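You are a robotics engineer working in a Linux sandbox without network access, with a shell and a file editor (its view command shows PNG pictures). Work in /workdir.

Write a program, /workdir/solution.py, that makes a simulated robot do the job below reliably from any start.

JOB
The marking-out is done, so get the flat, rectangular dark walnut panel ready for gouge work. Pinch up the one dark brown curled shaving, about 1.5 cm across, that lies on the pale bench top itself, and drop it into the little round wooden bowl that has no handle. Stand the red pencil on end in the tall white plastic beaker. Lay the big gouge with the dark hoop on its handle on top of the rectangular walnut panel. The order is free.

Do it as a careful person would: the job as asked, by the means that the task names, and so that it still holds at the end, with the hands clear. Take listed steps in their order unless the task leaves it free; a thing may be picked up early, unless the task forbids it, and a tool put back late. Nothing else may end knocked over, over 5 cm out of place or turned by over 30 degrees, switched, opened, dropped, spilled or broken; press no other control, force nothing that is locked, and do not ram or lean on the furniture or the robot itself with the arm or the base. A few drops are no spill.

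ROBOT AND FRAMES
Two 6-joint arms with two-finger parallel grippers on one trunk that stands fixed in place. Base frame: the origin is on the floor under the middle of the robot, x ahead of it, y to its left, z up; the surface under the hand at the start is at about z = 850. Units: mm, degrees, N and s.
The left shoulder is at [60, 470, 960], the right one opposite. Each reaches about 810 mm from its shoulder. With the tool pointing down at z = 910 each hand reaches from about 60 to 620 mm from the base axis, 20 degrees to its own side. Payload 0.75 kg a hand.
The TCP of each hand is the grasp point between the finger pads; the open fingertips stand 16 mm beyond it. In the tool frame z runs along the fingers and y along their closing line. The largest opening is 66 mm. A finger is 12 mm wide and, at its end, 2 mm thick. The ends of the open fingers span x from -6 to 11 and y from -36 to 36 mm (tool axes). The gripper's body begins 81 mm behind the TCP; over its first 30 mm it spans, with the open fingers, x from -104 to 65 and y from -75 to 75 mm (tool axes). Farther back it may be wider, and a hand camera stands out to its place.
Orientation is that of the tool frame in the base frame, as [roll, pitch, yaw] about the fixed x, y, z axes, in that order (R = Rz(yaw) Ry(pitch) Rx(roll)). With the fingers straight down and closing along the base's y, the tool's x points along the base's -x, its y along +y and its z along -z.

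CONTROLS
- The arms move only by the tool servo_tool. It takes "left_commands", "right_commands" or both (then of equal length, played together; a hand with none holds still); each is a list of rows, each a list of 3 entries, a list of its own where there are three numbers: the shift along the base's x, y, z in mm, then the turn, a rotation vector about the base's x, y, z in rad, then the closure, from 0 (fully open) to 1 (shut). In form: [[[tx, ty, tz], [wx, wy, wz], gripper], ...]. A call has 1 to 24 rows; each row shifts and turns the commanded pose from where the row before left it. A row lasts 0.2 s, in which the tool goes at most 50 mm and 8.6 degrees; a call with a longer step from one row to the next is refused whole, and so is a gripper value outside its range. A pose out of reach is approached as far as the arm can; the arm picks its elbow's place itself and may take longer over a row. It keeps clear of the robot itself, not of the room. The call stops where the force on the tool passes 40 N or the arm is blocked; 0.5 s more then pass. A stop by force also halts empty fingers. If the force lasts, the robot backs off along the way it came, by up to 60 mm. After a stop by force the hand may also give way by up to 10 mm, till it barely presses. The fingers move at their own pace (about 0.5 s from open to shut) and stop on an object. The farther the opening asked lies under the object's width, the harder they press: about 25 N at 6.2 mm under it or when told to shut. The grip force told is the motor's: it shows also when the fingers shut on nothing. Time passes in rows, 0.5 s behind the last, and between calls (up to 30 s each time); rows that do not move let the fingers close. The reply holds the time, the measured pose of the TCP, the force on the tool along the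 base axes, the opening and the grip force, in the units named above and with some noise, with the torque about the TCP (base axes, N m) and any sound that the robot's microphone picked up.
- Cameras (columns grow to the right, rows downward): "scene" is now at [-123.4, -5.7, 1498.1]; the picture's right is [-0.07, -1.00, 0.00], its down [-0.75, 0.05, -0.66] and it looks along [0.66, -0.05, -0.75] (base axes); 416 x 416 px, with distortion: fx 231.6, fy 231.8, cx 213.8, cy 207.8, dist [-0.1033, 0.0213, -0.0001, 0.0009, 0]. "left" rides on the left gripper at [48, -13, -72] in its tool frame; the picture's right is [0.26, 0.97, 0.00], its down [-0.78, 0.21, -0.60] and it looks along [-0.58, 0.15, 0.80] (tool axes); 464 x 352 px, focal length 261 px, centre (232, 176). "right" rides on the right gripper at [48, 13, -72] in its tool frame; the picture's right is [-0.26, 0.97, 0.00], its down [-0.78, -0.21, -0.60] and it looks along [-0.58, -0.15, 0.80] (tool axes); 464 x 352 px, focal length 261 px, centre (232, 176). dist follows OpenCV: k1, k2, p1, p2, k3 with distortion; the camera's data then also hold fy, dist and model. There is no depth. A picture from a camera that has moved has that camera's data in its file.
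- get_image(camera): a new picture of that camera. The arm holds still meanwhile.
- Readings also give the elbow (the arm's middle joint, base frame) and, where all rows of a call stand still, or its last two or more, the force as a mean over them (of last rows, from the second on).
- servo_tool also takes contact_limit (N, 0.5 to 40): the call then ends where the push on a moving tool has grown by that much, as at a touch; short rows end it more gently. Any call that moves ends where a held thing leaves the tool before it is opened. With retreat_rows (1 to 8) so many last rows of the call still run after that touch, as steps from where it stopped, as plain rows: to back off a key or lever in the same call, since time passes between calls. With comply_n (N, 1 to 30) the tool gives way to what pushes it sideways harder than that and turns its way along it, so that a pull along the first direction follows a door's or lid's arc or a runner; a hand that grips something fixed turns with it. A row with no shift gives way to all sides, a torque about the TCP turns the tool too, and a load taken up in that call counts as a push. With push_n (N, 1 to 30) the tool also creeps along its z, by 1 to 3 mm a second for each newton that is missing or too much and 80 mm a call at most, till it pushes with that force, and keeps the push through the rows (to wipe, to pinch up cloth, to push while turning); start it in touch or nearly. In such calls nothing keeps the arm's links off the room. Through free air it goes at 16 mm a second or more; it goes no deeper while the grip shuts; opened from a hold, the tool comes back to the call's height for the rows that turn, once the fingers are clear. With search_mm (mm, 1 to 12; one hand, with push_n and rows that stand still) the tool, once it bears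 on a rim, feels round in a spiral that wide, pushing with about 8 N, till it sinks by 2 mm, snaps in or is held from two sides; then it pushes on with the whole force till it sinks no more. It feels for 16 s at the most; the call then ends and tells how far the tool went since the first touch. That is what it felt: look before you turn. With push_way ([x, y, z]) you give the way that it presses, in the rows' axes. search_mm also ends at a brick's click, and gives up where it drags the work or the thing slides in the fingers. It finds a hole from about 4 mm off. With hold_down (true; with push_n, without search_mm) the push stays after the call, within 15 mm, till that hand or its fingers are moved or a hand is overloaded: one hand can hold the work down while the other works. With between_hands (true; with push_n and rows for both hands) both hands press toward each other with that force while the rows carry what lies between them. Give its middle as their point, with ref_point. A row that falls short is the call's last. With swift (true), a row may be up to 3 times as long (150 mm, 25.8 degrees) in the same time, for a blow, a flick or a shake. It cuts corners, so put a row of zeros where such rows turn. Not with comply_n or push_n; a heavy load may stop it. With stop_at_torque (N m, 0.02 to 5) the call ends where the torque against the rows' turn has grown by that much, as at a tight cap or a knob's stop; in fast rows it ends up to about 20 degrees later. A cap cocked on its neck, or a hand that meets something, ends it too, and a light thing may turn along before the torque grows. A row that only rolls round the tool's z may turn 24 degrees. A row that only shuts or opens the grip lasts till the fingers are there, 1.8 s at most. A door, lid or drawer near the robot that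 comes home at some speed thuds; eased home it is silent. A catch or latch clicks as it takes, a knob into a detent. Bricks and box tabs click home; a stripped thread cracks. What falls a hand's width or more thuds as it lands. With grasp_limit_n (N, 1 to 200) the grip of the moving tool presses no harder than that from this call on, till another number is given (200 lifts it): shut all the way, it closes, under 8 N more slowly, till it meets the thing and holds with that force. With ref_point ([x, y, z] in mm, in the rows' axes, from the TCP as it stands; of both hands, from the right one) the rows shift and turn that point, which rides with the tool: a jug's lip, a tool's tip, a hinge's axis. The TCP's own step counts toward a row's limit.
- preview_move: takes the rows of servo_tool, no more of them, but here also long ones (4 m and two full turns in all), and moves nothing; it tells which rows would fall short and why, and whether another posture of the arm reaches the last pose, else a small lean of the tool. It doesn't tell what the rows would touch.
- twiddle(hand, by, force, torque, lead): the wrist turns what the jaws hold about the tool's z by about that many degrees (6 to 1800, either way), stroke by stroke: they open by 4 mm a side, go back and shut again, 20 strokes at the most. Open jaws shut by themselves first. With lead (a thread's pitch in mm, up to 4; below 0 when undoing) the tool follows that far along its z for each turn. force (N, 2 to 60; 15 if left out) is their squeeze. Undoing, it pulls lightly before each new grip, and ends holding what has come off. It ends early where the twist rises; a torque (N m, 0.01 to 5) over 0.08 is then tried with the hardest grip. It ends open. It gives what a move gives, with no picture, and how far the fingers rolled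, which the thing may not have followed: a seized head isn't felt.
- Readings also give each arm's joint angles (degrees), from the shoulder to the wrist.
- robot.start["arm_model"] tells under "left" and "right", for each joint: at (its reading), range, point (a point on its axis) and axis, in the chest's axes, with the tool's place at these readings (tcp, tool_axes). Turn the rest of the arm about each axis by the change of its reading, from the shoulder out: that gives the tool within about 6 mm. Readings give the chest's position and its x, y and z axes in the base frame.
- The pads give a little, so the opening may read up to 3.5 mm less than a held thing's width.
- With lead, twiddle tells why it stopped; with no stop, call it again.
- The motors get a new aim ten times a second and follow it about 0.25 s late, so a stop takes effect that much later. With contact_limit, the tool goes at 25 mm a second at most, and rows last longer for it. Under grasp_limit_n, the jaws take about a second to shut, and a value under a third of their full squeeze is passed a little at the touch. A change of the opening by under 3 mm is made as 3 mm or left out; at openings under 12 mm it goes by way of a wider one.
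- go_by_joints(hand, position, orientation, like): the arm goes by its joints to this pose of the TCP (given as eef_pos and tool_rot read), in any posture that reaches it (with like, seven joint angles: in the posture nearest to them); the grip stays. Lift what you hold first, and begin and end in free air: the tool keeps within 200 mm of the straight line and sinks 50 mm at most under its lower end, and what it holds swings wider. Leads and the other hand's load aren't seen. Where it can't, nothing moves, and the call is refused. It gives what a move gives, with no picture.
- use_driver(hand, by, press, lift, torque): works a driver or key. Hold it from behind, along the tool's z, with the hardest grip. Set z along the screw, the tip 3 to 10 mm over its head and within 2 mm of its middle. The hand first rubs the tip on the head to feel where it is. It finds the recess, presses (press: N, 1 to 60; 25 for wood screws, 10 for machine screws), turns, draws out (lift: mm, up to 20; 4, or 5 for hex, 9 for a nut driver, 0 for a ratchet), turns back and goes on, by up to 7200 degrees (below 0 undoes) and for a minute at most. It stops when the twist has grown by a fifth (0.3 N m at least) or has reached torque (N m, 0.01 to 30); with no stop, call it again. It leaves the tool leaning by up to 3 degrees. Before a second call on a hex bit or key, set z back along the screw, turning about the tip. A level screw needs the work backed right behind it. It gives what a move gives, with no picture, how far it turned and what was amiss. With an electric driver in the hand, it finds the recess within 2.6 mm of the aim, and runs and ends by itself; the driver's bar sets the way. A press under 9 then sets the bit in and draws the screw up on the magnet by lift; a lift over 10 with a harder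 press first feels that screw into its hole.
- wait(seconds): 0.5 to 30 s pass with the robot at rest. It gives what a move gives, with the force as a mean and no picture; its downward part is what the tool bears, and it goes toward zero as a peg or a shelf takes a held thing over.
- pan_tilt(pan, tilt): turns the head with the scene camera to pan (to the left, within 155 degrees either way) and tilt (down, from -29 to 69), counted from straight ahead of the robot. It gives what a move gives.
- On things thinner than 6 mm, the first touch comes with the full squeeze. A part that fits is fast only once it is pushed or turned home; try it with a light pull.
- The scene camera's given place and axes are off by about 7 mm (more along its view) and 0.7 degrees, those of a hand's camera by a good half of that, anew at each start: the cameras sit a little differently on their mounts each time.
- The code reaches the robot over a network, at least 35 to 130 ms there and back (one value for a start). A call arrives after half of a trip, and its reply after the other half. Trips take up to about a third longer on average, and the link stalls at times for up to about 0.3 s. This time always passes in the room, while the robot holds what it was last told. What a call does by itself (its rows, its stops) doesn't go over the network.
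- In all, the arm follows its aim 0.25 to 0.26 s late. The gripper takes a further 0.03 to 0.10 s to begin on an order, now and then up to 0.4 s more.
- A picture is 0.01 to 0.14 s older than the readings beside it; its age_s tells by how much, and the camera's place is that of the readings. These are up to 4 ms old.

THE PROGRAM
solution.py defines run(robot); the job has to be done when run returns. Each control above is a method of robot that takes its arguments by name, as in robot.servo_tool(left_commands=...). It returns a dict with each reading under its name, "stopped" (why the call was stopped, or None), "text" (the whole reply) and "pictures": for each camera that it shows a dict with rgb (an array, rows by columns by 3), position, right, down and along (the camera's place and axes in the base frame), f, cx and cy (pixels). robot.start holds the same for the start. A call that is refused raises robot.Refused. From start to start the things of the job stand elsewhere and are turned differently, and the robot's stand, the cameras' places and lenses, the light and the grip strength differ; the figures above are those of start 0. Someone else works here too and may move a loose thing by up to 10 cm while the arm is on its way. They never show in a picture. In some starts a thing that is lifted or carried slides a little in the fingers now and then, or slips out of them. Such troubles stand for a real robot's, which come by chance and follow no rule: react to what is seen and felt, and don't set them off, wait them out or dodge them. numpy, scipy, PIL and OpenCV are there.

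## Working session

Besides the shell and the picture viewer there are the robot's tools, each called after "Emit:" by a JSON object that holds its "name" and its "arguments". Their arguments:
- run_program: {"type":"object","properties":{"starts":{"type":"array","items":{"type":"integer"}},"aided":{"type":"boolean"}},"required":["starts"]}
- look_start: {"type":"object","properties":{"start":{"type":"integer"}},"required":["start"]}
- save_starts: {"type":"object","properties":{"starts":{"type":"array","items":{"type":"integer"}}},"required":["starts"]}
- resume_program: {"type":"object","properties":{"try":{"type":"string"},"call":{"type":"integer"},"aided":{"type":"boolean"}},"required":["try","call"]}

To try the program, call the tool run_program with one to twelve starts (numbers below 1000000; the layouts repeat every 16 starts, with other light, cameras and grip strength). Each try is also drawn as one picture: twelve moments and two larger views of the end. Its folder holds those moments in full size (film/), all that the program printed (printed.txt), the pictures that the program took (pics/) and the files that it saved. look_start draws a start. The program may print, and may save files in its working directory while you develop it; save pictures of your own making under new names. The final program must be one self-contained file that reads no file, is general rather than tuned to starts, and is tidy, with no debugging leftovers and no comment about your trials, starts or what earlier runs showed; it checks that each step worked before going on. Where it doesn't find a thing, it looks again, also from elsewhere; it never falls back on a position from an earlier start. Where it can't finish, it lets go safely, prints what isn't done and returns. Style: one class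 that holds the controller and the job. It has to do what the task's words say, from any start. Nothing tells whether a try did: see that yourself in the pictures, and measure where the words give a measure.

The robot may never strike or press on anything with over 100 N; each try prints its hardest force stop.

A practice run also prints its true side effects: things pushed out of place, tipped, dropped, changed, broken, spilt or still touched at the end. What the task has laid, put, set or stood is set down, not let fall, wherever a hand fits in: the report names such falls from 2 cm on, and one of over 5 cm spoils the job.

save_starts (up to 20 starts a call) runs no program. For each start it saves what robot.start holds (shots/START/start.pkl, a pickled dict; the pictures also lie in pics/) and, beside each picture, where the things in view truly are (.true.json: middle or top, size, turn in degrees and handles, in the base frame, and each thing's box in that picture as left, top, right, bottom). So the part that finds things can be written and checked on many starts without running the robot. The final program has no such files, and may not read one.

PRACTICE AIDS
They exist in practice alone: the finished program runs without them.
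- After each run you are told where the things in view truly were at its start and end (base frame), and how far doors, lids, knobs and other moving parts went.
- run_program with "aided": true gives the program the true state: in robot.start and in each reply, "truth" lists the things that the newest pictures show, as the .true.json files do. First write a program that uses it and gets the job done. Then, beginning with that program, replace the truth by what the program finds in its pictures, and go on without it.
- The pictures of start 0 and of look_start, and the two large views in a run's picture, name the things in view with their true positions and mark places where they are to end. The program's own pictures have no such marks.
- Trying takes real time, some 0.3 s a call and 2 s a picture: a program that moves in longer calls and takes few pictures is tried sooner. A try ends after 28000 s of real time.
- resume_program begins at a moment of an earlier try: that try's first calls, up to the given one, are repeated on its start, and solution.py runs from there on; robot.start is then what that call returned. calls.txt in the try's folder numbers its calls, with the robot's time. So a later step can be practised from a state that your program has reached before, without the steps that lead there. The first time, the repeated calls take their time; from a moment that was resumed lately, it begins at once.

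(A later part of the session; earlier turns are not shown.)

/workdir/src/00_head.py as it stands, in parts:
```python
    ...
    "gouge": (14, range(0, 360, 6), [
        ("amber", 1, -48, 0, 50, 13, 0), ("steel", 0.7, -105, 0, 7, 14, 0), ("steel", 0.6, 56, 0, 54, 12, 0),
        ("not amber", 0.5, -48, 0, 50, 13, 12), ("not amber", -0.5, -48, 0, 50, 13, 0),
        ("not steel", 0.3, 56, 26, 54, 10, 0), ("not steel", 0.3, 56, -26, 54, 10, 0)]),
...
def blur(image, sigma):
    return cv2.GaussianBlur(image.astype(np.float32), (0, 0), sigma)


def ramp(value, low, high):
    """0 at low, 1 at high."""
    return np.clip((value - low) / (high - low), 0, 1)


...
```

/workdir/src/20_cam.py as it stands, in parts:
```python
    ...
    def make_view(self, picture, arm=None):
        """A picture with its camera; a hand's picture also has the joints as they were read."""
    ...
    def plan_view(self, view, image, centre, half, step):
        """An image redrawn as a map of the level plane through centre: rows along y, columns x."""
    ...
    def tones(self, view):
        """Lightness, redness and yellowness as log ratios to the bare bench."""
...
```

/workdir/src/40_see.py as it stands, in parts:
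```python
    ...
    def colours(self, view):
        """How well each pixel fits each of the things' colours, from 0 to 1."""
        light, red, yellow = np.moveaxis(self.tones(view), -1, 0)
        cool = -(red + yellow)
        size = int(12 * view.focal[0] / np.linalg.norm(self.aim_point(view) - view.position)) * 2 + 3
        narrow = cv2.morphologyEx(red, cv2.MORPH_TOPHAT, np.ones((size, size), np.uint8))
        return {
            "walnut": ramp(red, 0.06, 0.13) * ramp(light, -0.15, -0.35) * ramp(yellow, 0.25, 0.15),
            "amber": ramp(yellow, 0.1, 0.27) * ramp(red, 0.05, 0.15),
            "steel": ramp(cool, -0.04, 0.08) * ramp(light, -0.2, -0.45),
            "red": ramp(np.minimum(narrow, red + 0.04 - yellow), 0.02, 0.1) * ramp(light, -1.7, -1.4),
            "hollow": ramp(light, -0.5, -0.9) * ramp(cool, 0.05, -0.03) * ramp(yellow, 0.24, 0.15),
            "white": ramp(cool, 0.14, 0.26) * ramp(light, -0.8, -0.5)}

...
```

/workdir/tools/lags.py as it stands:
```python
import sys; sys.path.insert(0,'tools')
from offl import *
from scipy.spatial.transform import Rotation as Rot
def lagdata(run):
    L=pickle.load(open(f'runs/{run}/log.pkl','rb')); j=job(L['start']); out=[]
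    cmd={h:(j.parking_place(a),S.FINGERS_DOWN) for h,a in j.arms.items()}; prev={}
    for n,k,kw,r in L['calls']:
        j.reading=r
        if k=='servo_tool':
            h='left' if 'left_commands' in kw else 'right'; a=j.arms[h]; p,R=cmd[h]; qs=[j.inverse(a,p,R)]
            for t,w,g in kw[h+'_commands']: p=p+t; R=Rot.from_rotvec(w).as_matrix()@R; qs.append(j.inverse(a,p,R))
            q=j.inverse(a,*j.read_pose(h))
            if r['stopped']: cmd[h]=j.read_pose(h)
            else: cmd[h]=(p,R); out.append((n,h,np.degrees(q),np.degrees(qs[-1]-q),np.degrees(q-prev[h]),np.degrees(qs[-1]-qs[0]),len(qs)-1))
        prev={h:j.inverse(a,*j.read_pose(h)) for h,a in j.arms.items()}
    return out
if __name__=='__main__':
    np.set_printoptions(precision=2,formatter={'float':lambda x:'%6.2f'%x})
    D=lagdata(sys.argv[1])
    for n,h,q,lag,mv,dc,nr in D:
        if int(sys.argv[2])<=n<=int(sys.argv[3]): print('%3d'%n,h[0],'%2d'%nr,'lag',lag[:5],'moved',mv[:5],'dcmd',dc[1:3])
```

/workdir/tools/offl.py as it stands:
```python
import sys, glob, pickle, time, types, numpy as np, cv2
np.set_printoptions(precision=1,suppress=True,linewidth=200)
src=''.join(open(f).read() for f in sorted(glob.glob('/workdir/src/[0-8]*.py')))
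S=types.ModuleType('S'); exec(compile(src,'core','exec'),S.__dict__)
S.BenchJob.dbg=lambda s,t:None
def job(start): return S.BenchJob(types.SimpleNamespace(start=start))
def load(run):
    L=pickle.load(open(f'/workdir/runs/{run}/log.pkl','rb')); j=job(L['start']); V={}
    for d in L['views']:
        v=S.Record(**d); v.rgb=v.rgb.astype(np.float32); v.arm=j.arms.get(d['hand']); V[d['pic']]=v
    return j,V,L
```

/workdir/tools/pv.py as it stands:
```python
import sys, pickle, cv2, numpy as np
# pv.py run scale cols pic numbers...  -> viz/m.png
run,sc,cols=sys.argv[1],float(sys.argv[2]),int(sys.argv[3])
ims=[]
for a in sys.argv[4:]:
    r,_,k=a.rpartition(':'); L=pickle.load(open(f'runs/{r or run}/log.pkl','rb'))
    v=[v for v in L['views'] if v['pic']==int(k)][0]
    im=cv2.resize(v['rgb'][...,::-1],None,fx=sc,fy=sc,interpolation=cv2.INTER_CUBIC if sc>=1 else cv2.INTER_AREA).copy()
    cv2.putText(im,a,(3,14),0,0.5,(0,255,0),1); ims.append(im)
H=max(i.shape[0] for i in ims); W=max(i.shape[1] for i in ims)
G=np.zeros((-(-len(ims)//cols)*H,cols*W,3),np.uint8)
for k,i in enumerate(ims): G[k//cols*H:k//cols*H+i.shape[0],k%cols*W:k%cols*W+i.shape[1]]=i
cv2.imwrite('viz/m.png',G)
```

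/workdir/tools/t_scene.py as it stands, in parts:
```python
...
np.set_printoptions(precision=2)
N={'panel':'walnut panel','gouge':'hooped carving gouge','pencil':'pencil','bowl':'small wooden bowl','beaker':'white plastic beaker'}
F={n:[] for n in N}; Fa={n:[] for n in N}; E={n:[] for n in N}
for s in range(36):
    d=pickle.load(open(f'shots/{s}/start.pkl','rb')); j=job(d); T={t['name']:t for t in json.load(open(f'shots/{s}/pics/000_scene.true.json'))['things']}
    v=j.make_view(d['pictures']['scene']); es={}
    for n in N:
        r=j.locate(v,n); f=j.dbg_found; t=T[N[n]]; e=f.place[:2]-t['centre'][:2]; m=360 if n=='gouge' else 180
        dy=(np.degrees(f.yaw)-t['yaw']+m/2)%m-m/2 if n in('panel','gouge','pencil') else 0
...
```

```bash
cd /workdir; for s in 4 10 13; do echo == $s; grep 'EXP\|gripped' runs/012_start$s/printed.txt | grep -v 'EXP [12] \|-64' | cut -c1-130| head -14; done; echo; python tools/lags.py 012_start4 126 139
```

```text
== 4
EXP plan -16 [  0.   15.  -15.  -16.    7.6]
[32 p8 t65]   gripped gouge width 26.7 force 21.3
EXP 0 w 26.5 tcp [549.   87.8 904.4] centre [553.0, 115.0, 865.0] tilt 4 [841.0, 889.0]
EXP the left arm was stopped: stopped in row 1 (left hand): the held thing left the tool; the commanded pose is now the measured o
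EXP plan -32 [  0.   15.  -15.  -32.    7.6]
[57 p11 t119]   gripped gouge width 27.8 force 21.8
EXP 0 w 26.7 tcp [553.2  85.2 900.7] centre [554.0, 115.0, 892.0] tilt 14 [848.0, 936.0]
EXP the left arm was stopped: stopped in row 6 (left hand): the held thing left the tool; the commanded pose is now the measured o
EXP plan -48 [  0.   20.  -15.  -48.    7.3]
[93 p15 t187]   gripped gouge width 28.1 force 22.1
EXP 0 w 28.1 tcp [556.4  74.9 901.6] centre [554.0, 123.0, 898.0] tilt 7 [878.0, 917.0]
EXP 3 w 28.1 tcp [555.9  74.2 901. ] centre [554.0, 122.0, 897.0] tilt 7 [877.0, 916.0]
[140 p21 t244]   gripped gouge width 28.1 force 22.2
EXP 0 w 28.1 tcp [550.7  55.5 900.2] centre [549.0, 123.0, 894.0] tilt 31 [871.0, 917.0]
== 10
EXP plan -16 [180.   15.   15.  -16.    7.6]
[35 p8 t60]   gripped gouge width 28.2 force 21.9
EXP 0 w 28.2 tcp [ 543.8 -109.8  898. ] centre [541.0, -69.0, 888.0] tilt 2 [868.0, 909.0]
EXP 3 w 28.2 tcp [ 544.1 -109.4  898.5] centre [541.0, -69.0, 889.0] tilt 2 [870.0, 909.0]
EXP plan -32 [180.   10.   15.  -32.    7.9]
[79 p14 t112]   gripped gouge width 28.2 force 22.6
EXP 0 w 28.2 tcp [ 547.4 -119.2  905.8] centre [545.0, -68.0, 897.0] tilt 2 [877.0, 916.0]
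EXP 3 w 28.2 tcp [ 548.  -120.1  905.5] centre [546.0, -69.0, 896.0] tilt 2 [877.0, 916.0]
EXP plan -48 [180.    5.   15.  -48.    8.2]
[120 p20 t162]   gripped gouge width 28.2 force 21.9
EXP 0 w 28.2 tcp [ 544.2 -130.5  906.4] centre [542.0, -60.0, 898.0] tilt 2 [879.0, 917.0]
EXP 3 w 28.2 tcp [ 545.1 -129.9  906.7] centre [544.0, -59.0, 896.0] tilt 4 [875.0, 918.0]
[160 p26 t210]   gripped gouge width 27.2 force 22.0
EXP 0 w 27.2 tcp [ 543.4 -144.5  903.9] centre [542.0, -61.0, 896.0] tilt 16 [873.0, 919.0]
== 13
EXP plan -16 [180.    0.  -15.  -16.    8.6]
[32 p8 t60]   gripped gouge width 28.2 force 20.9
EXP 0 w 28.2 tcp [537.2 154.1 890.7] centre [542.0, 131.0, 885.0] tilt 3 [863.0, 907.0]
EXP 3 w 28.2 tcp [537.1 153.2 890.7] centre [541.0, 130.0, 885.0] tilt 3 [864.0, 906.0]
EXP plan -32 [180.    0.  -15.  -32.    8.6]
[80 p14 t118]   gripped gouge width 28.2 force 20.9
EXP 0 w 28.2 tcp [536.3 166.1 904.1] centre [543.0, 129.0, 898.0] tilt 2 [878.0, 917.0]
EXP 3 w 28.2 tcp [535.2 165.1 903.9] centre [542.0, 128.0, 897.0] tilt 2 [877.0, 916.0]
EXP plan -48 [180.    5.  -10.  -48.    9.9]
[122 p20 t166]   gripped gouge width 27.5 force 20.8
EXP 0 w 27.5 tcp [536.6 183.3 903.5] centre [545.0, 130.0, 899.0] tilt 2 [880.0, 919.0]
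EXP 3 w 27.5 tcp [536.2 184.1 903.2] centre [544.0, 131.0, 898.0] tilt 2 [879.0, 917.0]
[164 p26 t215]   gripped gouge width 27.0 force 20.7
EXP 0 w 27.0 tcp [535.8 197.5 904.5] centre [545.0, 129.0, 900.0] tilt 3 [880.0, 919.0]

126 l  6 lag [  0.21   0.75  -0.20  -0.14  -0.32] moved [  0.28   4.97  -6.43  -0.18   1.50] dcmd [  5.00  -6.44]
127 l  3 lag [  0.02   1.13  -0.07   0.25  -0.17] moved [  0.14  -0.05   2.64  -0.41  -1.40] dcmd [  0.33   2.76]
128 l  2 lag [ -0.24   1.04  -0.95   0.55  -0.09] moved [ -0.51   0.86  -0.22   1.23  -0.79] dcmd [  0.77  -1.09]
129 l  6 lag [  0.14  -1.90  -0.11   0.24  -0.28] moved [  0.20  -0.84  -3.28  -0.93   2.99] dcmd [ -3.78  -2.44]
130 l  4 lag [  0.22   0.68   0.59   0.28  -0.53] moved [  0.05   0.72   2.67   0.35  -1.33] dcmd [  3.30   3.37]
131 l  3 lag [  0.16   0.60   0.20   0.11  -0.89] moved [  0.13   0.12   0.24  -0.04  -1.06] dcmd [  0.03  -0.14]
132 l  5 lag [ -0.19  -1.85   0.17   0.08  -0.54] moved [ -0.10  -0.96  -2.74  -0.30   2.12] dcmd [ -3.40  -2.78]
133 l  4 lag [ -0.08   0.52   0.65   0.14  -0.70] moved [ -0.07   0.56   1.10   0.01  -1.50] dcmd [  2.93   1.59]
134 l  4 lag [  0.25   1.01   0.02   0.63  -0.02] moved [  0.13  -0.16   1.88  -0.15  -1.67] dcmd [  0.32   1.25]
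135 l  1 lag [  0.20   1.28  -0.38   0.35   0.03] moved [  0.03   0.29  -0.08   0.61   0.41] dcmd [  0.56  -0.49]
136 l  1 lag [  0.21   1.07  -0.12   0.26  -0.30] moved [ -0.01   0.29  -0.12   0.10   0.11] dcmd [  0.08   0.14]
137 l  1 lag [  0.20   1.15  -0.07   0.28  -0.43] moved [  0.01  -0.00   0.08   0.00  -0.08] dcmd [  0.08   0.14]
138 l  1 lag [  0.19   1.15   0.05   0.21  -0.50] moved [  0.01   0.07   0.01   0.09  -0.15] dcmd [  0.08   0.13]
139 l  1 lag [  0.19   1.13   0.23   0.22  -0.65] moved [ -0.00   0.11  -0.05   0.01  -0.06] dcmd [  0.08   0.13]
```

```bash
cd /workdir; python - <<'EOF'
def sub(f,a,b,n=1):
    s=open(f).read(); assert a in s,(f,a); open(f,'w').write(s.replace(a,b) if n==0 else s.replace(a,b,n))
sub('src/40_see.py','''            "steel": ramp(cool, -0.04, 0.08) * ramp(light, -0.2, -0.45),''','''            "steel": ramp(cool - 0.1 * light, 0.0, 0.12) * ramp(light, -0.2, -0.45),''')
sub('src/00_head.py','''        ("amber", 1, -48, 0, 50, 13, 0), ("steel", 0.7, -105, 0, 7, 14, 0), ("steel", 0.6, 56, 0, 54, 12, 0),
''','''        ("amber", 1, -48, 0, 50, 13, 0), ("steel", 0.4, -105, 0, 6, 13, 0), ("steel", 0.5, 56, 0, 54, 11, 0),
''')
sub('tools/t_scene.py','range(36)','range(76)')
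sub('tools/t_scene.py','for n in N:\n        r=','for n in N:\n        r=')
EOF
time python tools/t_scene.py; python tools/pv.py 009_start4 1.3 2 22 24
```

```text
0 bowl 0.18 [8. 8.] 0
2 bowl 0.18 [-30.  -5.] 0
6 bowl 0.09 [9. 0.] 0
28 bowl 0.18 [ 1. -1.] 0
34 bowl 0.15 [  1. -20.] 0
47 pencil 0.18 [27. 26.] -1.0
55 bowl 0.09 [-9. -3.] 0
60 bowl 0.12 [-9. -3.] 0
66 bowl 0.19 [ 2. -8.] 0
71 bowl 0.17 [ 9. -1.] 0
panel fit [0.76 0.79 0.83 0.88] false [(0.14, 1.0, 11, 635, -493), (0.14, 1.0, 43, 663, -502)] bias [ 1.05  1.03 -0.2 ] sd [2.45 1.66 0.59]
gouge fit [0.36 0.42 0.46 0.55] false [(0.11, 0.19, 75, 643, 204), (0.16, 0.27, 68, 622, 198)] bias [-1.78  0.03 -0.51] sd [2.29 3.72 0.99]
pencil fit [0.18 0.59 0.72 0.81] false [(0.0, 0.0, 75, 332, -21), (-0.0, 0.05, 7, 349, 77)] bias [ 2.2   1.21 -0.18] sd [5.56 5.54 0.58]
bowl fit [0.09 0.19 0.41 0.62] false [(0.01, 1.0, 55, 532, -82), (0.41, 1.0, 45, 484, -107)] bias [-2.25 -3.07  0.  ] sd [3.3  3.96 0.  ]
beaker fit [0.29 0.44 0.56 0.65] false [(0.0, 0.0, 74, 266, -262), (0.0, 0.0, 75, 333, -177)] bias [0.78 0.8  0.  ] sd [3.73 4.14 0.  ]
real	9m12.326s
user	8m55.577s
sys	0m10.888s
```

View /workdir/viz/m.png

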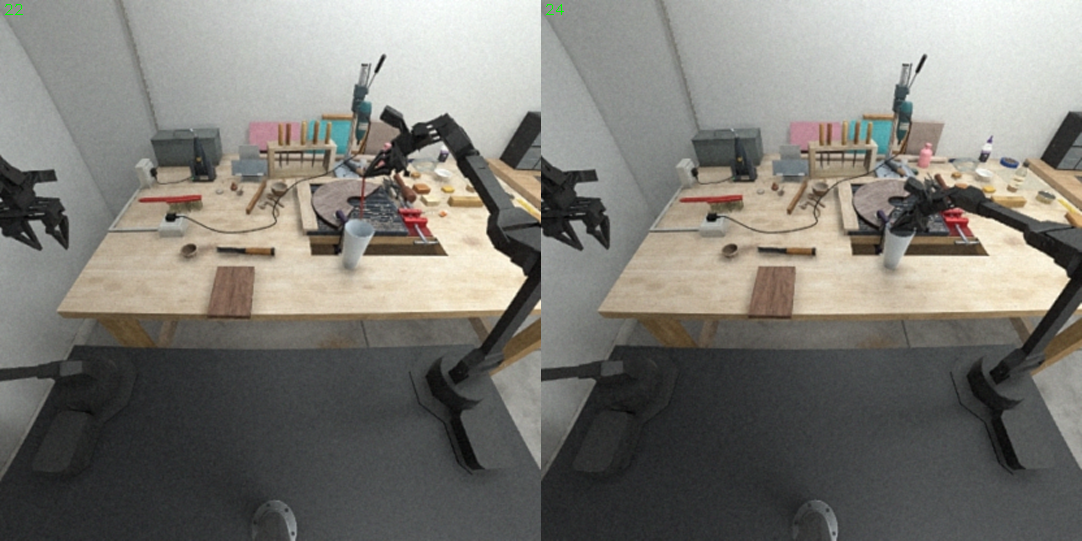

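```bash
cd /workdir; cat > /tmp/a.py <<'EOF'
import sys; sys.path.insert(0,'tools')
from offl import *
import json
rows=[]
for s in (6,55,60,34,66,71,45,47,4,13):
    d=pickle.load(open(f'shots/{s}/start.pkl','rb')); j=job(d); T={t['name']:t for t in json.load(open(f'shots/{s}/pics/000_scene.true.json'))['things']}
    v=j.make_view(d['pictures']['scene']); c=np.array(T['small wooden bowl']['centre'][:2]+[879.])
    if s==45: c=np.array([484,-107,879.])
    k='hollow'
    if s==47: c=np.array(T['pencil']['centre'][:2]+[854.]); k='red'
    a=j.plan_view(v,v.rgb,c,(90,60),1.0)[0]; b=j.plan_view(v,j.colours(v)[k],c,(90,60),1.0)[0]
    t=j.plan_view(v,j.tones(v),c,(90,60),1.0)[0]; 
    im=np.hstack([a[...,::-1],np.dstack([b]*3)*255]).astype(np.uint8).transpose(1,0,2)[::-1,::-1].copy(); cv2.putText(im,str(s),(2,14),0,0.5,(0,255,0)); rows.append(im)
cv2.imwrite('viz/m.png',np.hstack(rows))
EOF
python /tmp/a.py
```

```text
(no output)
```

View /workdir/viz/m.png

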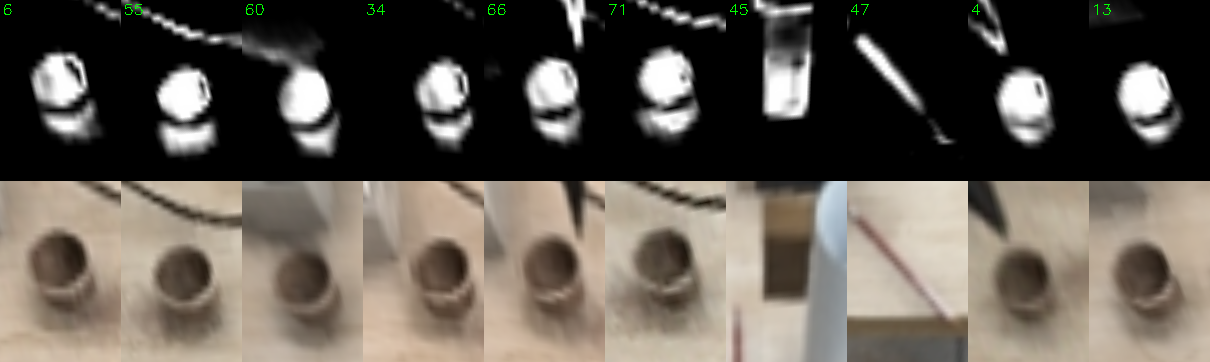

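```bash
cd /workdir; cat > /tmp/a.py <<'EOF'
import sys; sys.path.insert(0,'tools')
from offl import *
import json
np.set_printoptions(precision=2)
H=[];Sh=[];W=[];P=[]
for s in range(76):
    d=pickle.load(open(f'shots/{s}/start.pkl','rb')); j=job(d); T={t['name']:t for t in json.load(open(f'shots/{s}/pics/000_scene.true.json'))['things']}
    v=j.make_view(d['pictures']['scene']); c=np.array(T['small wooden bowl']['centre'][:2]+[879.]); tn=j.tones(v)
    t,sh,pts=j.plan_view(v,tn,c,90,1.0)
    L=S.blur(t[...,0],10)[55:125,55:125]; r,cc=np.unravel_index(L.argmin(),L.shape); r+=55; cc+=55
    yy,xx=np.mgrid[:181,:181]; rad=np.hypot(yy-r,xx-cc)
    H.append(np.r_[np.median(t[rad<20],0),np.percentile(t[rad<22,0],85)]); ring=t[(rad>42)&(rad<62)&(xx<cc)]; Sh.append(np.percentile(ring[:,0],10))
    if s%16==13:
        t=j.plan_view(v,tn,np.array([484,-107,879.]),40,1.0)[0].reshape(-1,3); W.append(np.median(t[t[:,0]<-0.9],0))
print('hollow',np.percentile(H,[0,10,50,90,100],axis=0)); print('shadow',np.percentile(Sh,[0,10,50,90])); print(np.array(W))
j,V,L=load('009_start4')
for p in (6,7,11,13):
    v=V[p]; t=j.plan_view(v,j.tones(v),np.array([552,309,879.]),15,1.0)[0].reshape(-1,3); print(p,np.median(t,0),np.percentile(t[:,0],85))
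EOF
python /tmp/a.py
```

```text
hollow [[-1.8  -0.05 -0.09 -0.98]
 [-1.19  0.1   0.07 -0.9 ]
 [-1.11  0.11  0.08 -0.84]
 [-1.04  0.12  0.09 -0.78]
 [-1.    0.13  0.1  -0.52]]
shadow [-1.29 -0.82 -0.71 -0.57]
[[-1.32  0.15  0.18]
 [-1.37  0.16  0.21]
 [-1.25  0.13  0.15]
 [-1.38  0.16  0.2 ]]
6 [-1.25  0.1   0.06] -0.8644083
7 [-1.09  0.1   0.06] -0.85887414
11 [-1.08  0.1   0.06] -0.8276038
13 [-1.08  0.1   0.06] -0.9037609
```

```bash
cd /workdir; python - <<'EOF'
def sub(f,a,b,n=1):
    s=open(f).read(); assert a in s,(f,a); open(f,'w').write(s.replace(a,b) if n==0 else s.replace(a,b,n))
sub('src/40_see.py','''ramp(light, -0.5, -0.9) * ramp(cool, 0.05, -0.03) * ramp(yellow, 0.24, 0.15),''','''ramp(light, -0.6, -0.95) * ramp(red, 0.01, 0.06) * ramp(yellow, 0.18, 0.12),''')
EOF
cat > /tmp/a.py <<'EOF'
import sys; sys.path.insert(0,'tools')
from offl import *
j,V,L=load('009_start4')
ims=[]
for p in (7,11,12,13):
    v=V[p]; c=np.array([552,309,856.]); t=j.tones(v)
    a=j.plan_view(v,v.rgb,c,37,0.25)[0]; b=j.plan_view(v,t,c,37,0.25)[0]
    ims.append(np.vstack([np.clip(a[...,::-1]*1.6,0,255),np.dstack([S.ramp(b[...,1]-b[...,2],-0.05,0.25)*255]*3)]))
cv2.imwrite('viz/m.png',np.hstack(ims).astype(np.uint8))
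EOF
python /tmp/a.py
```

```text
(no output)
```

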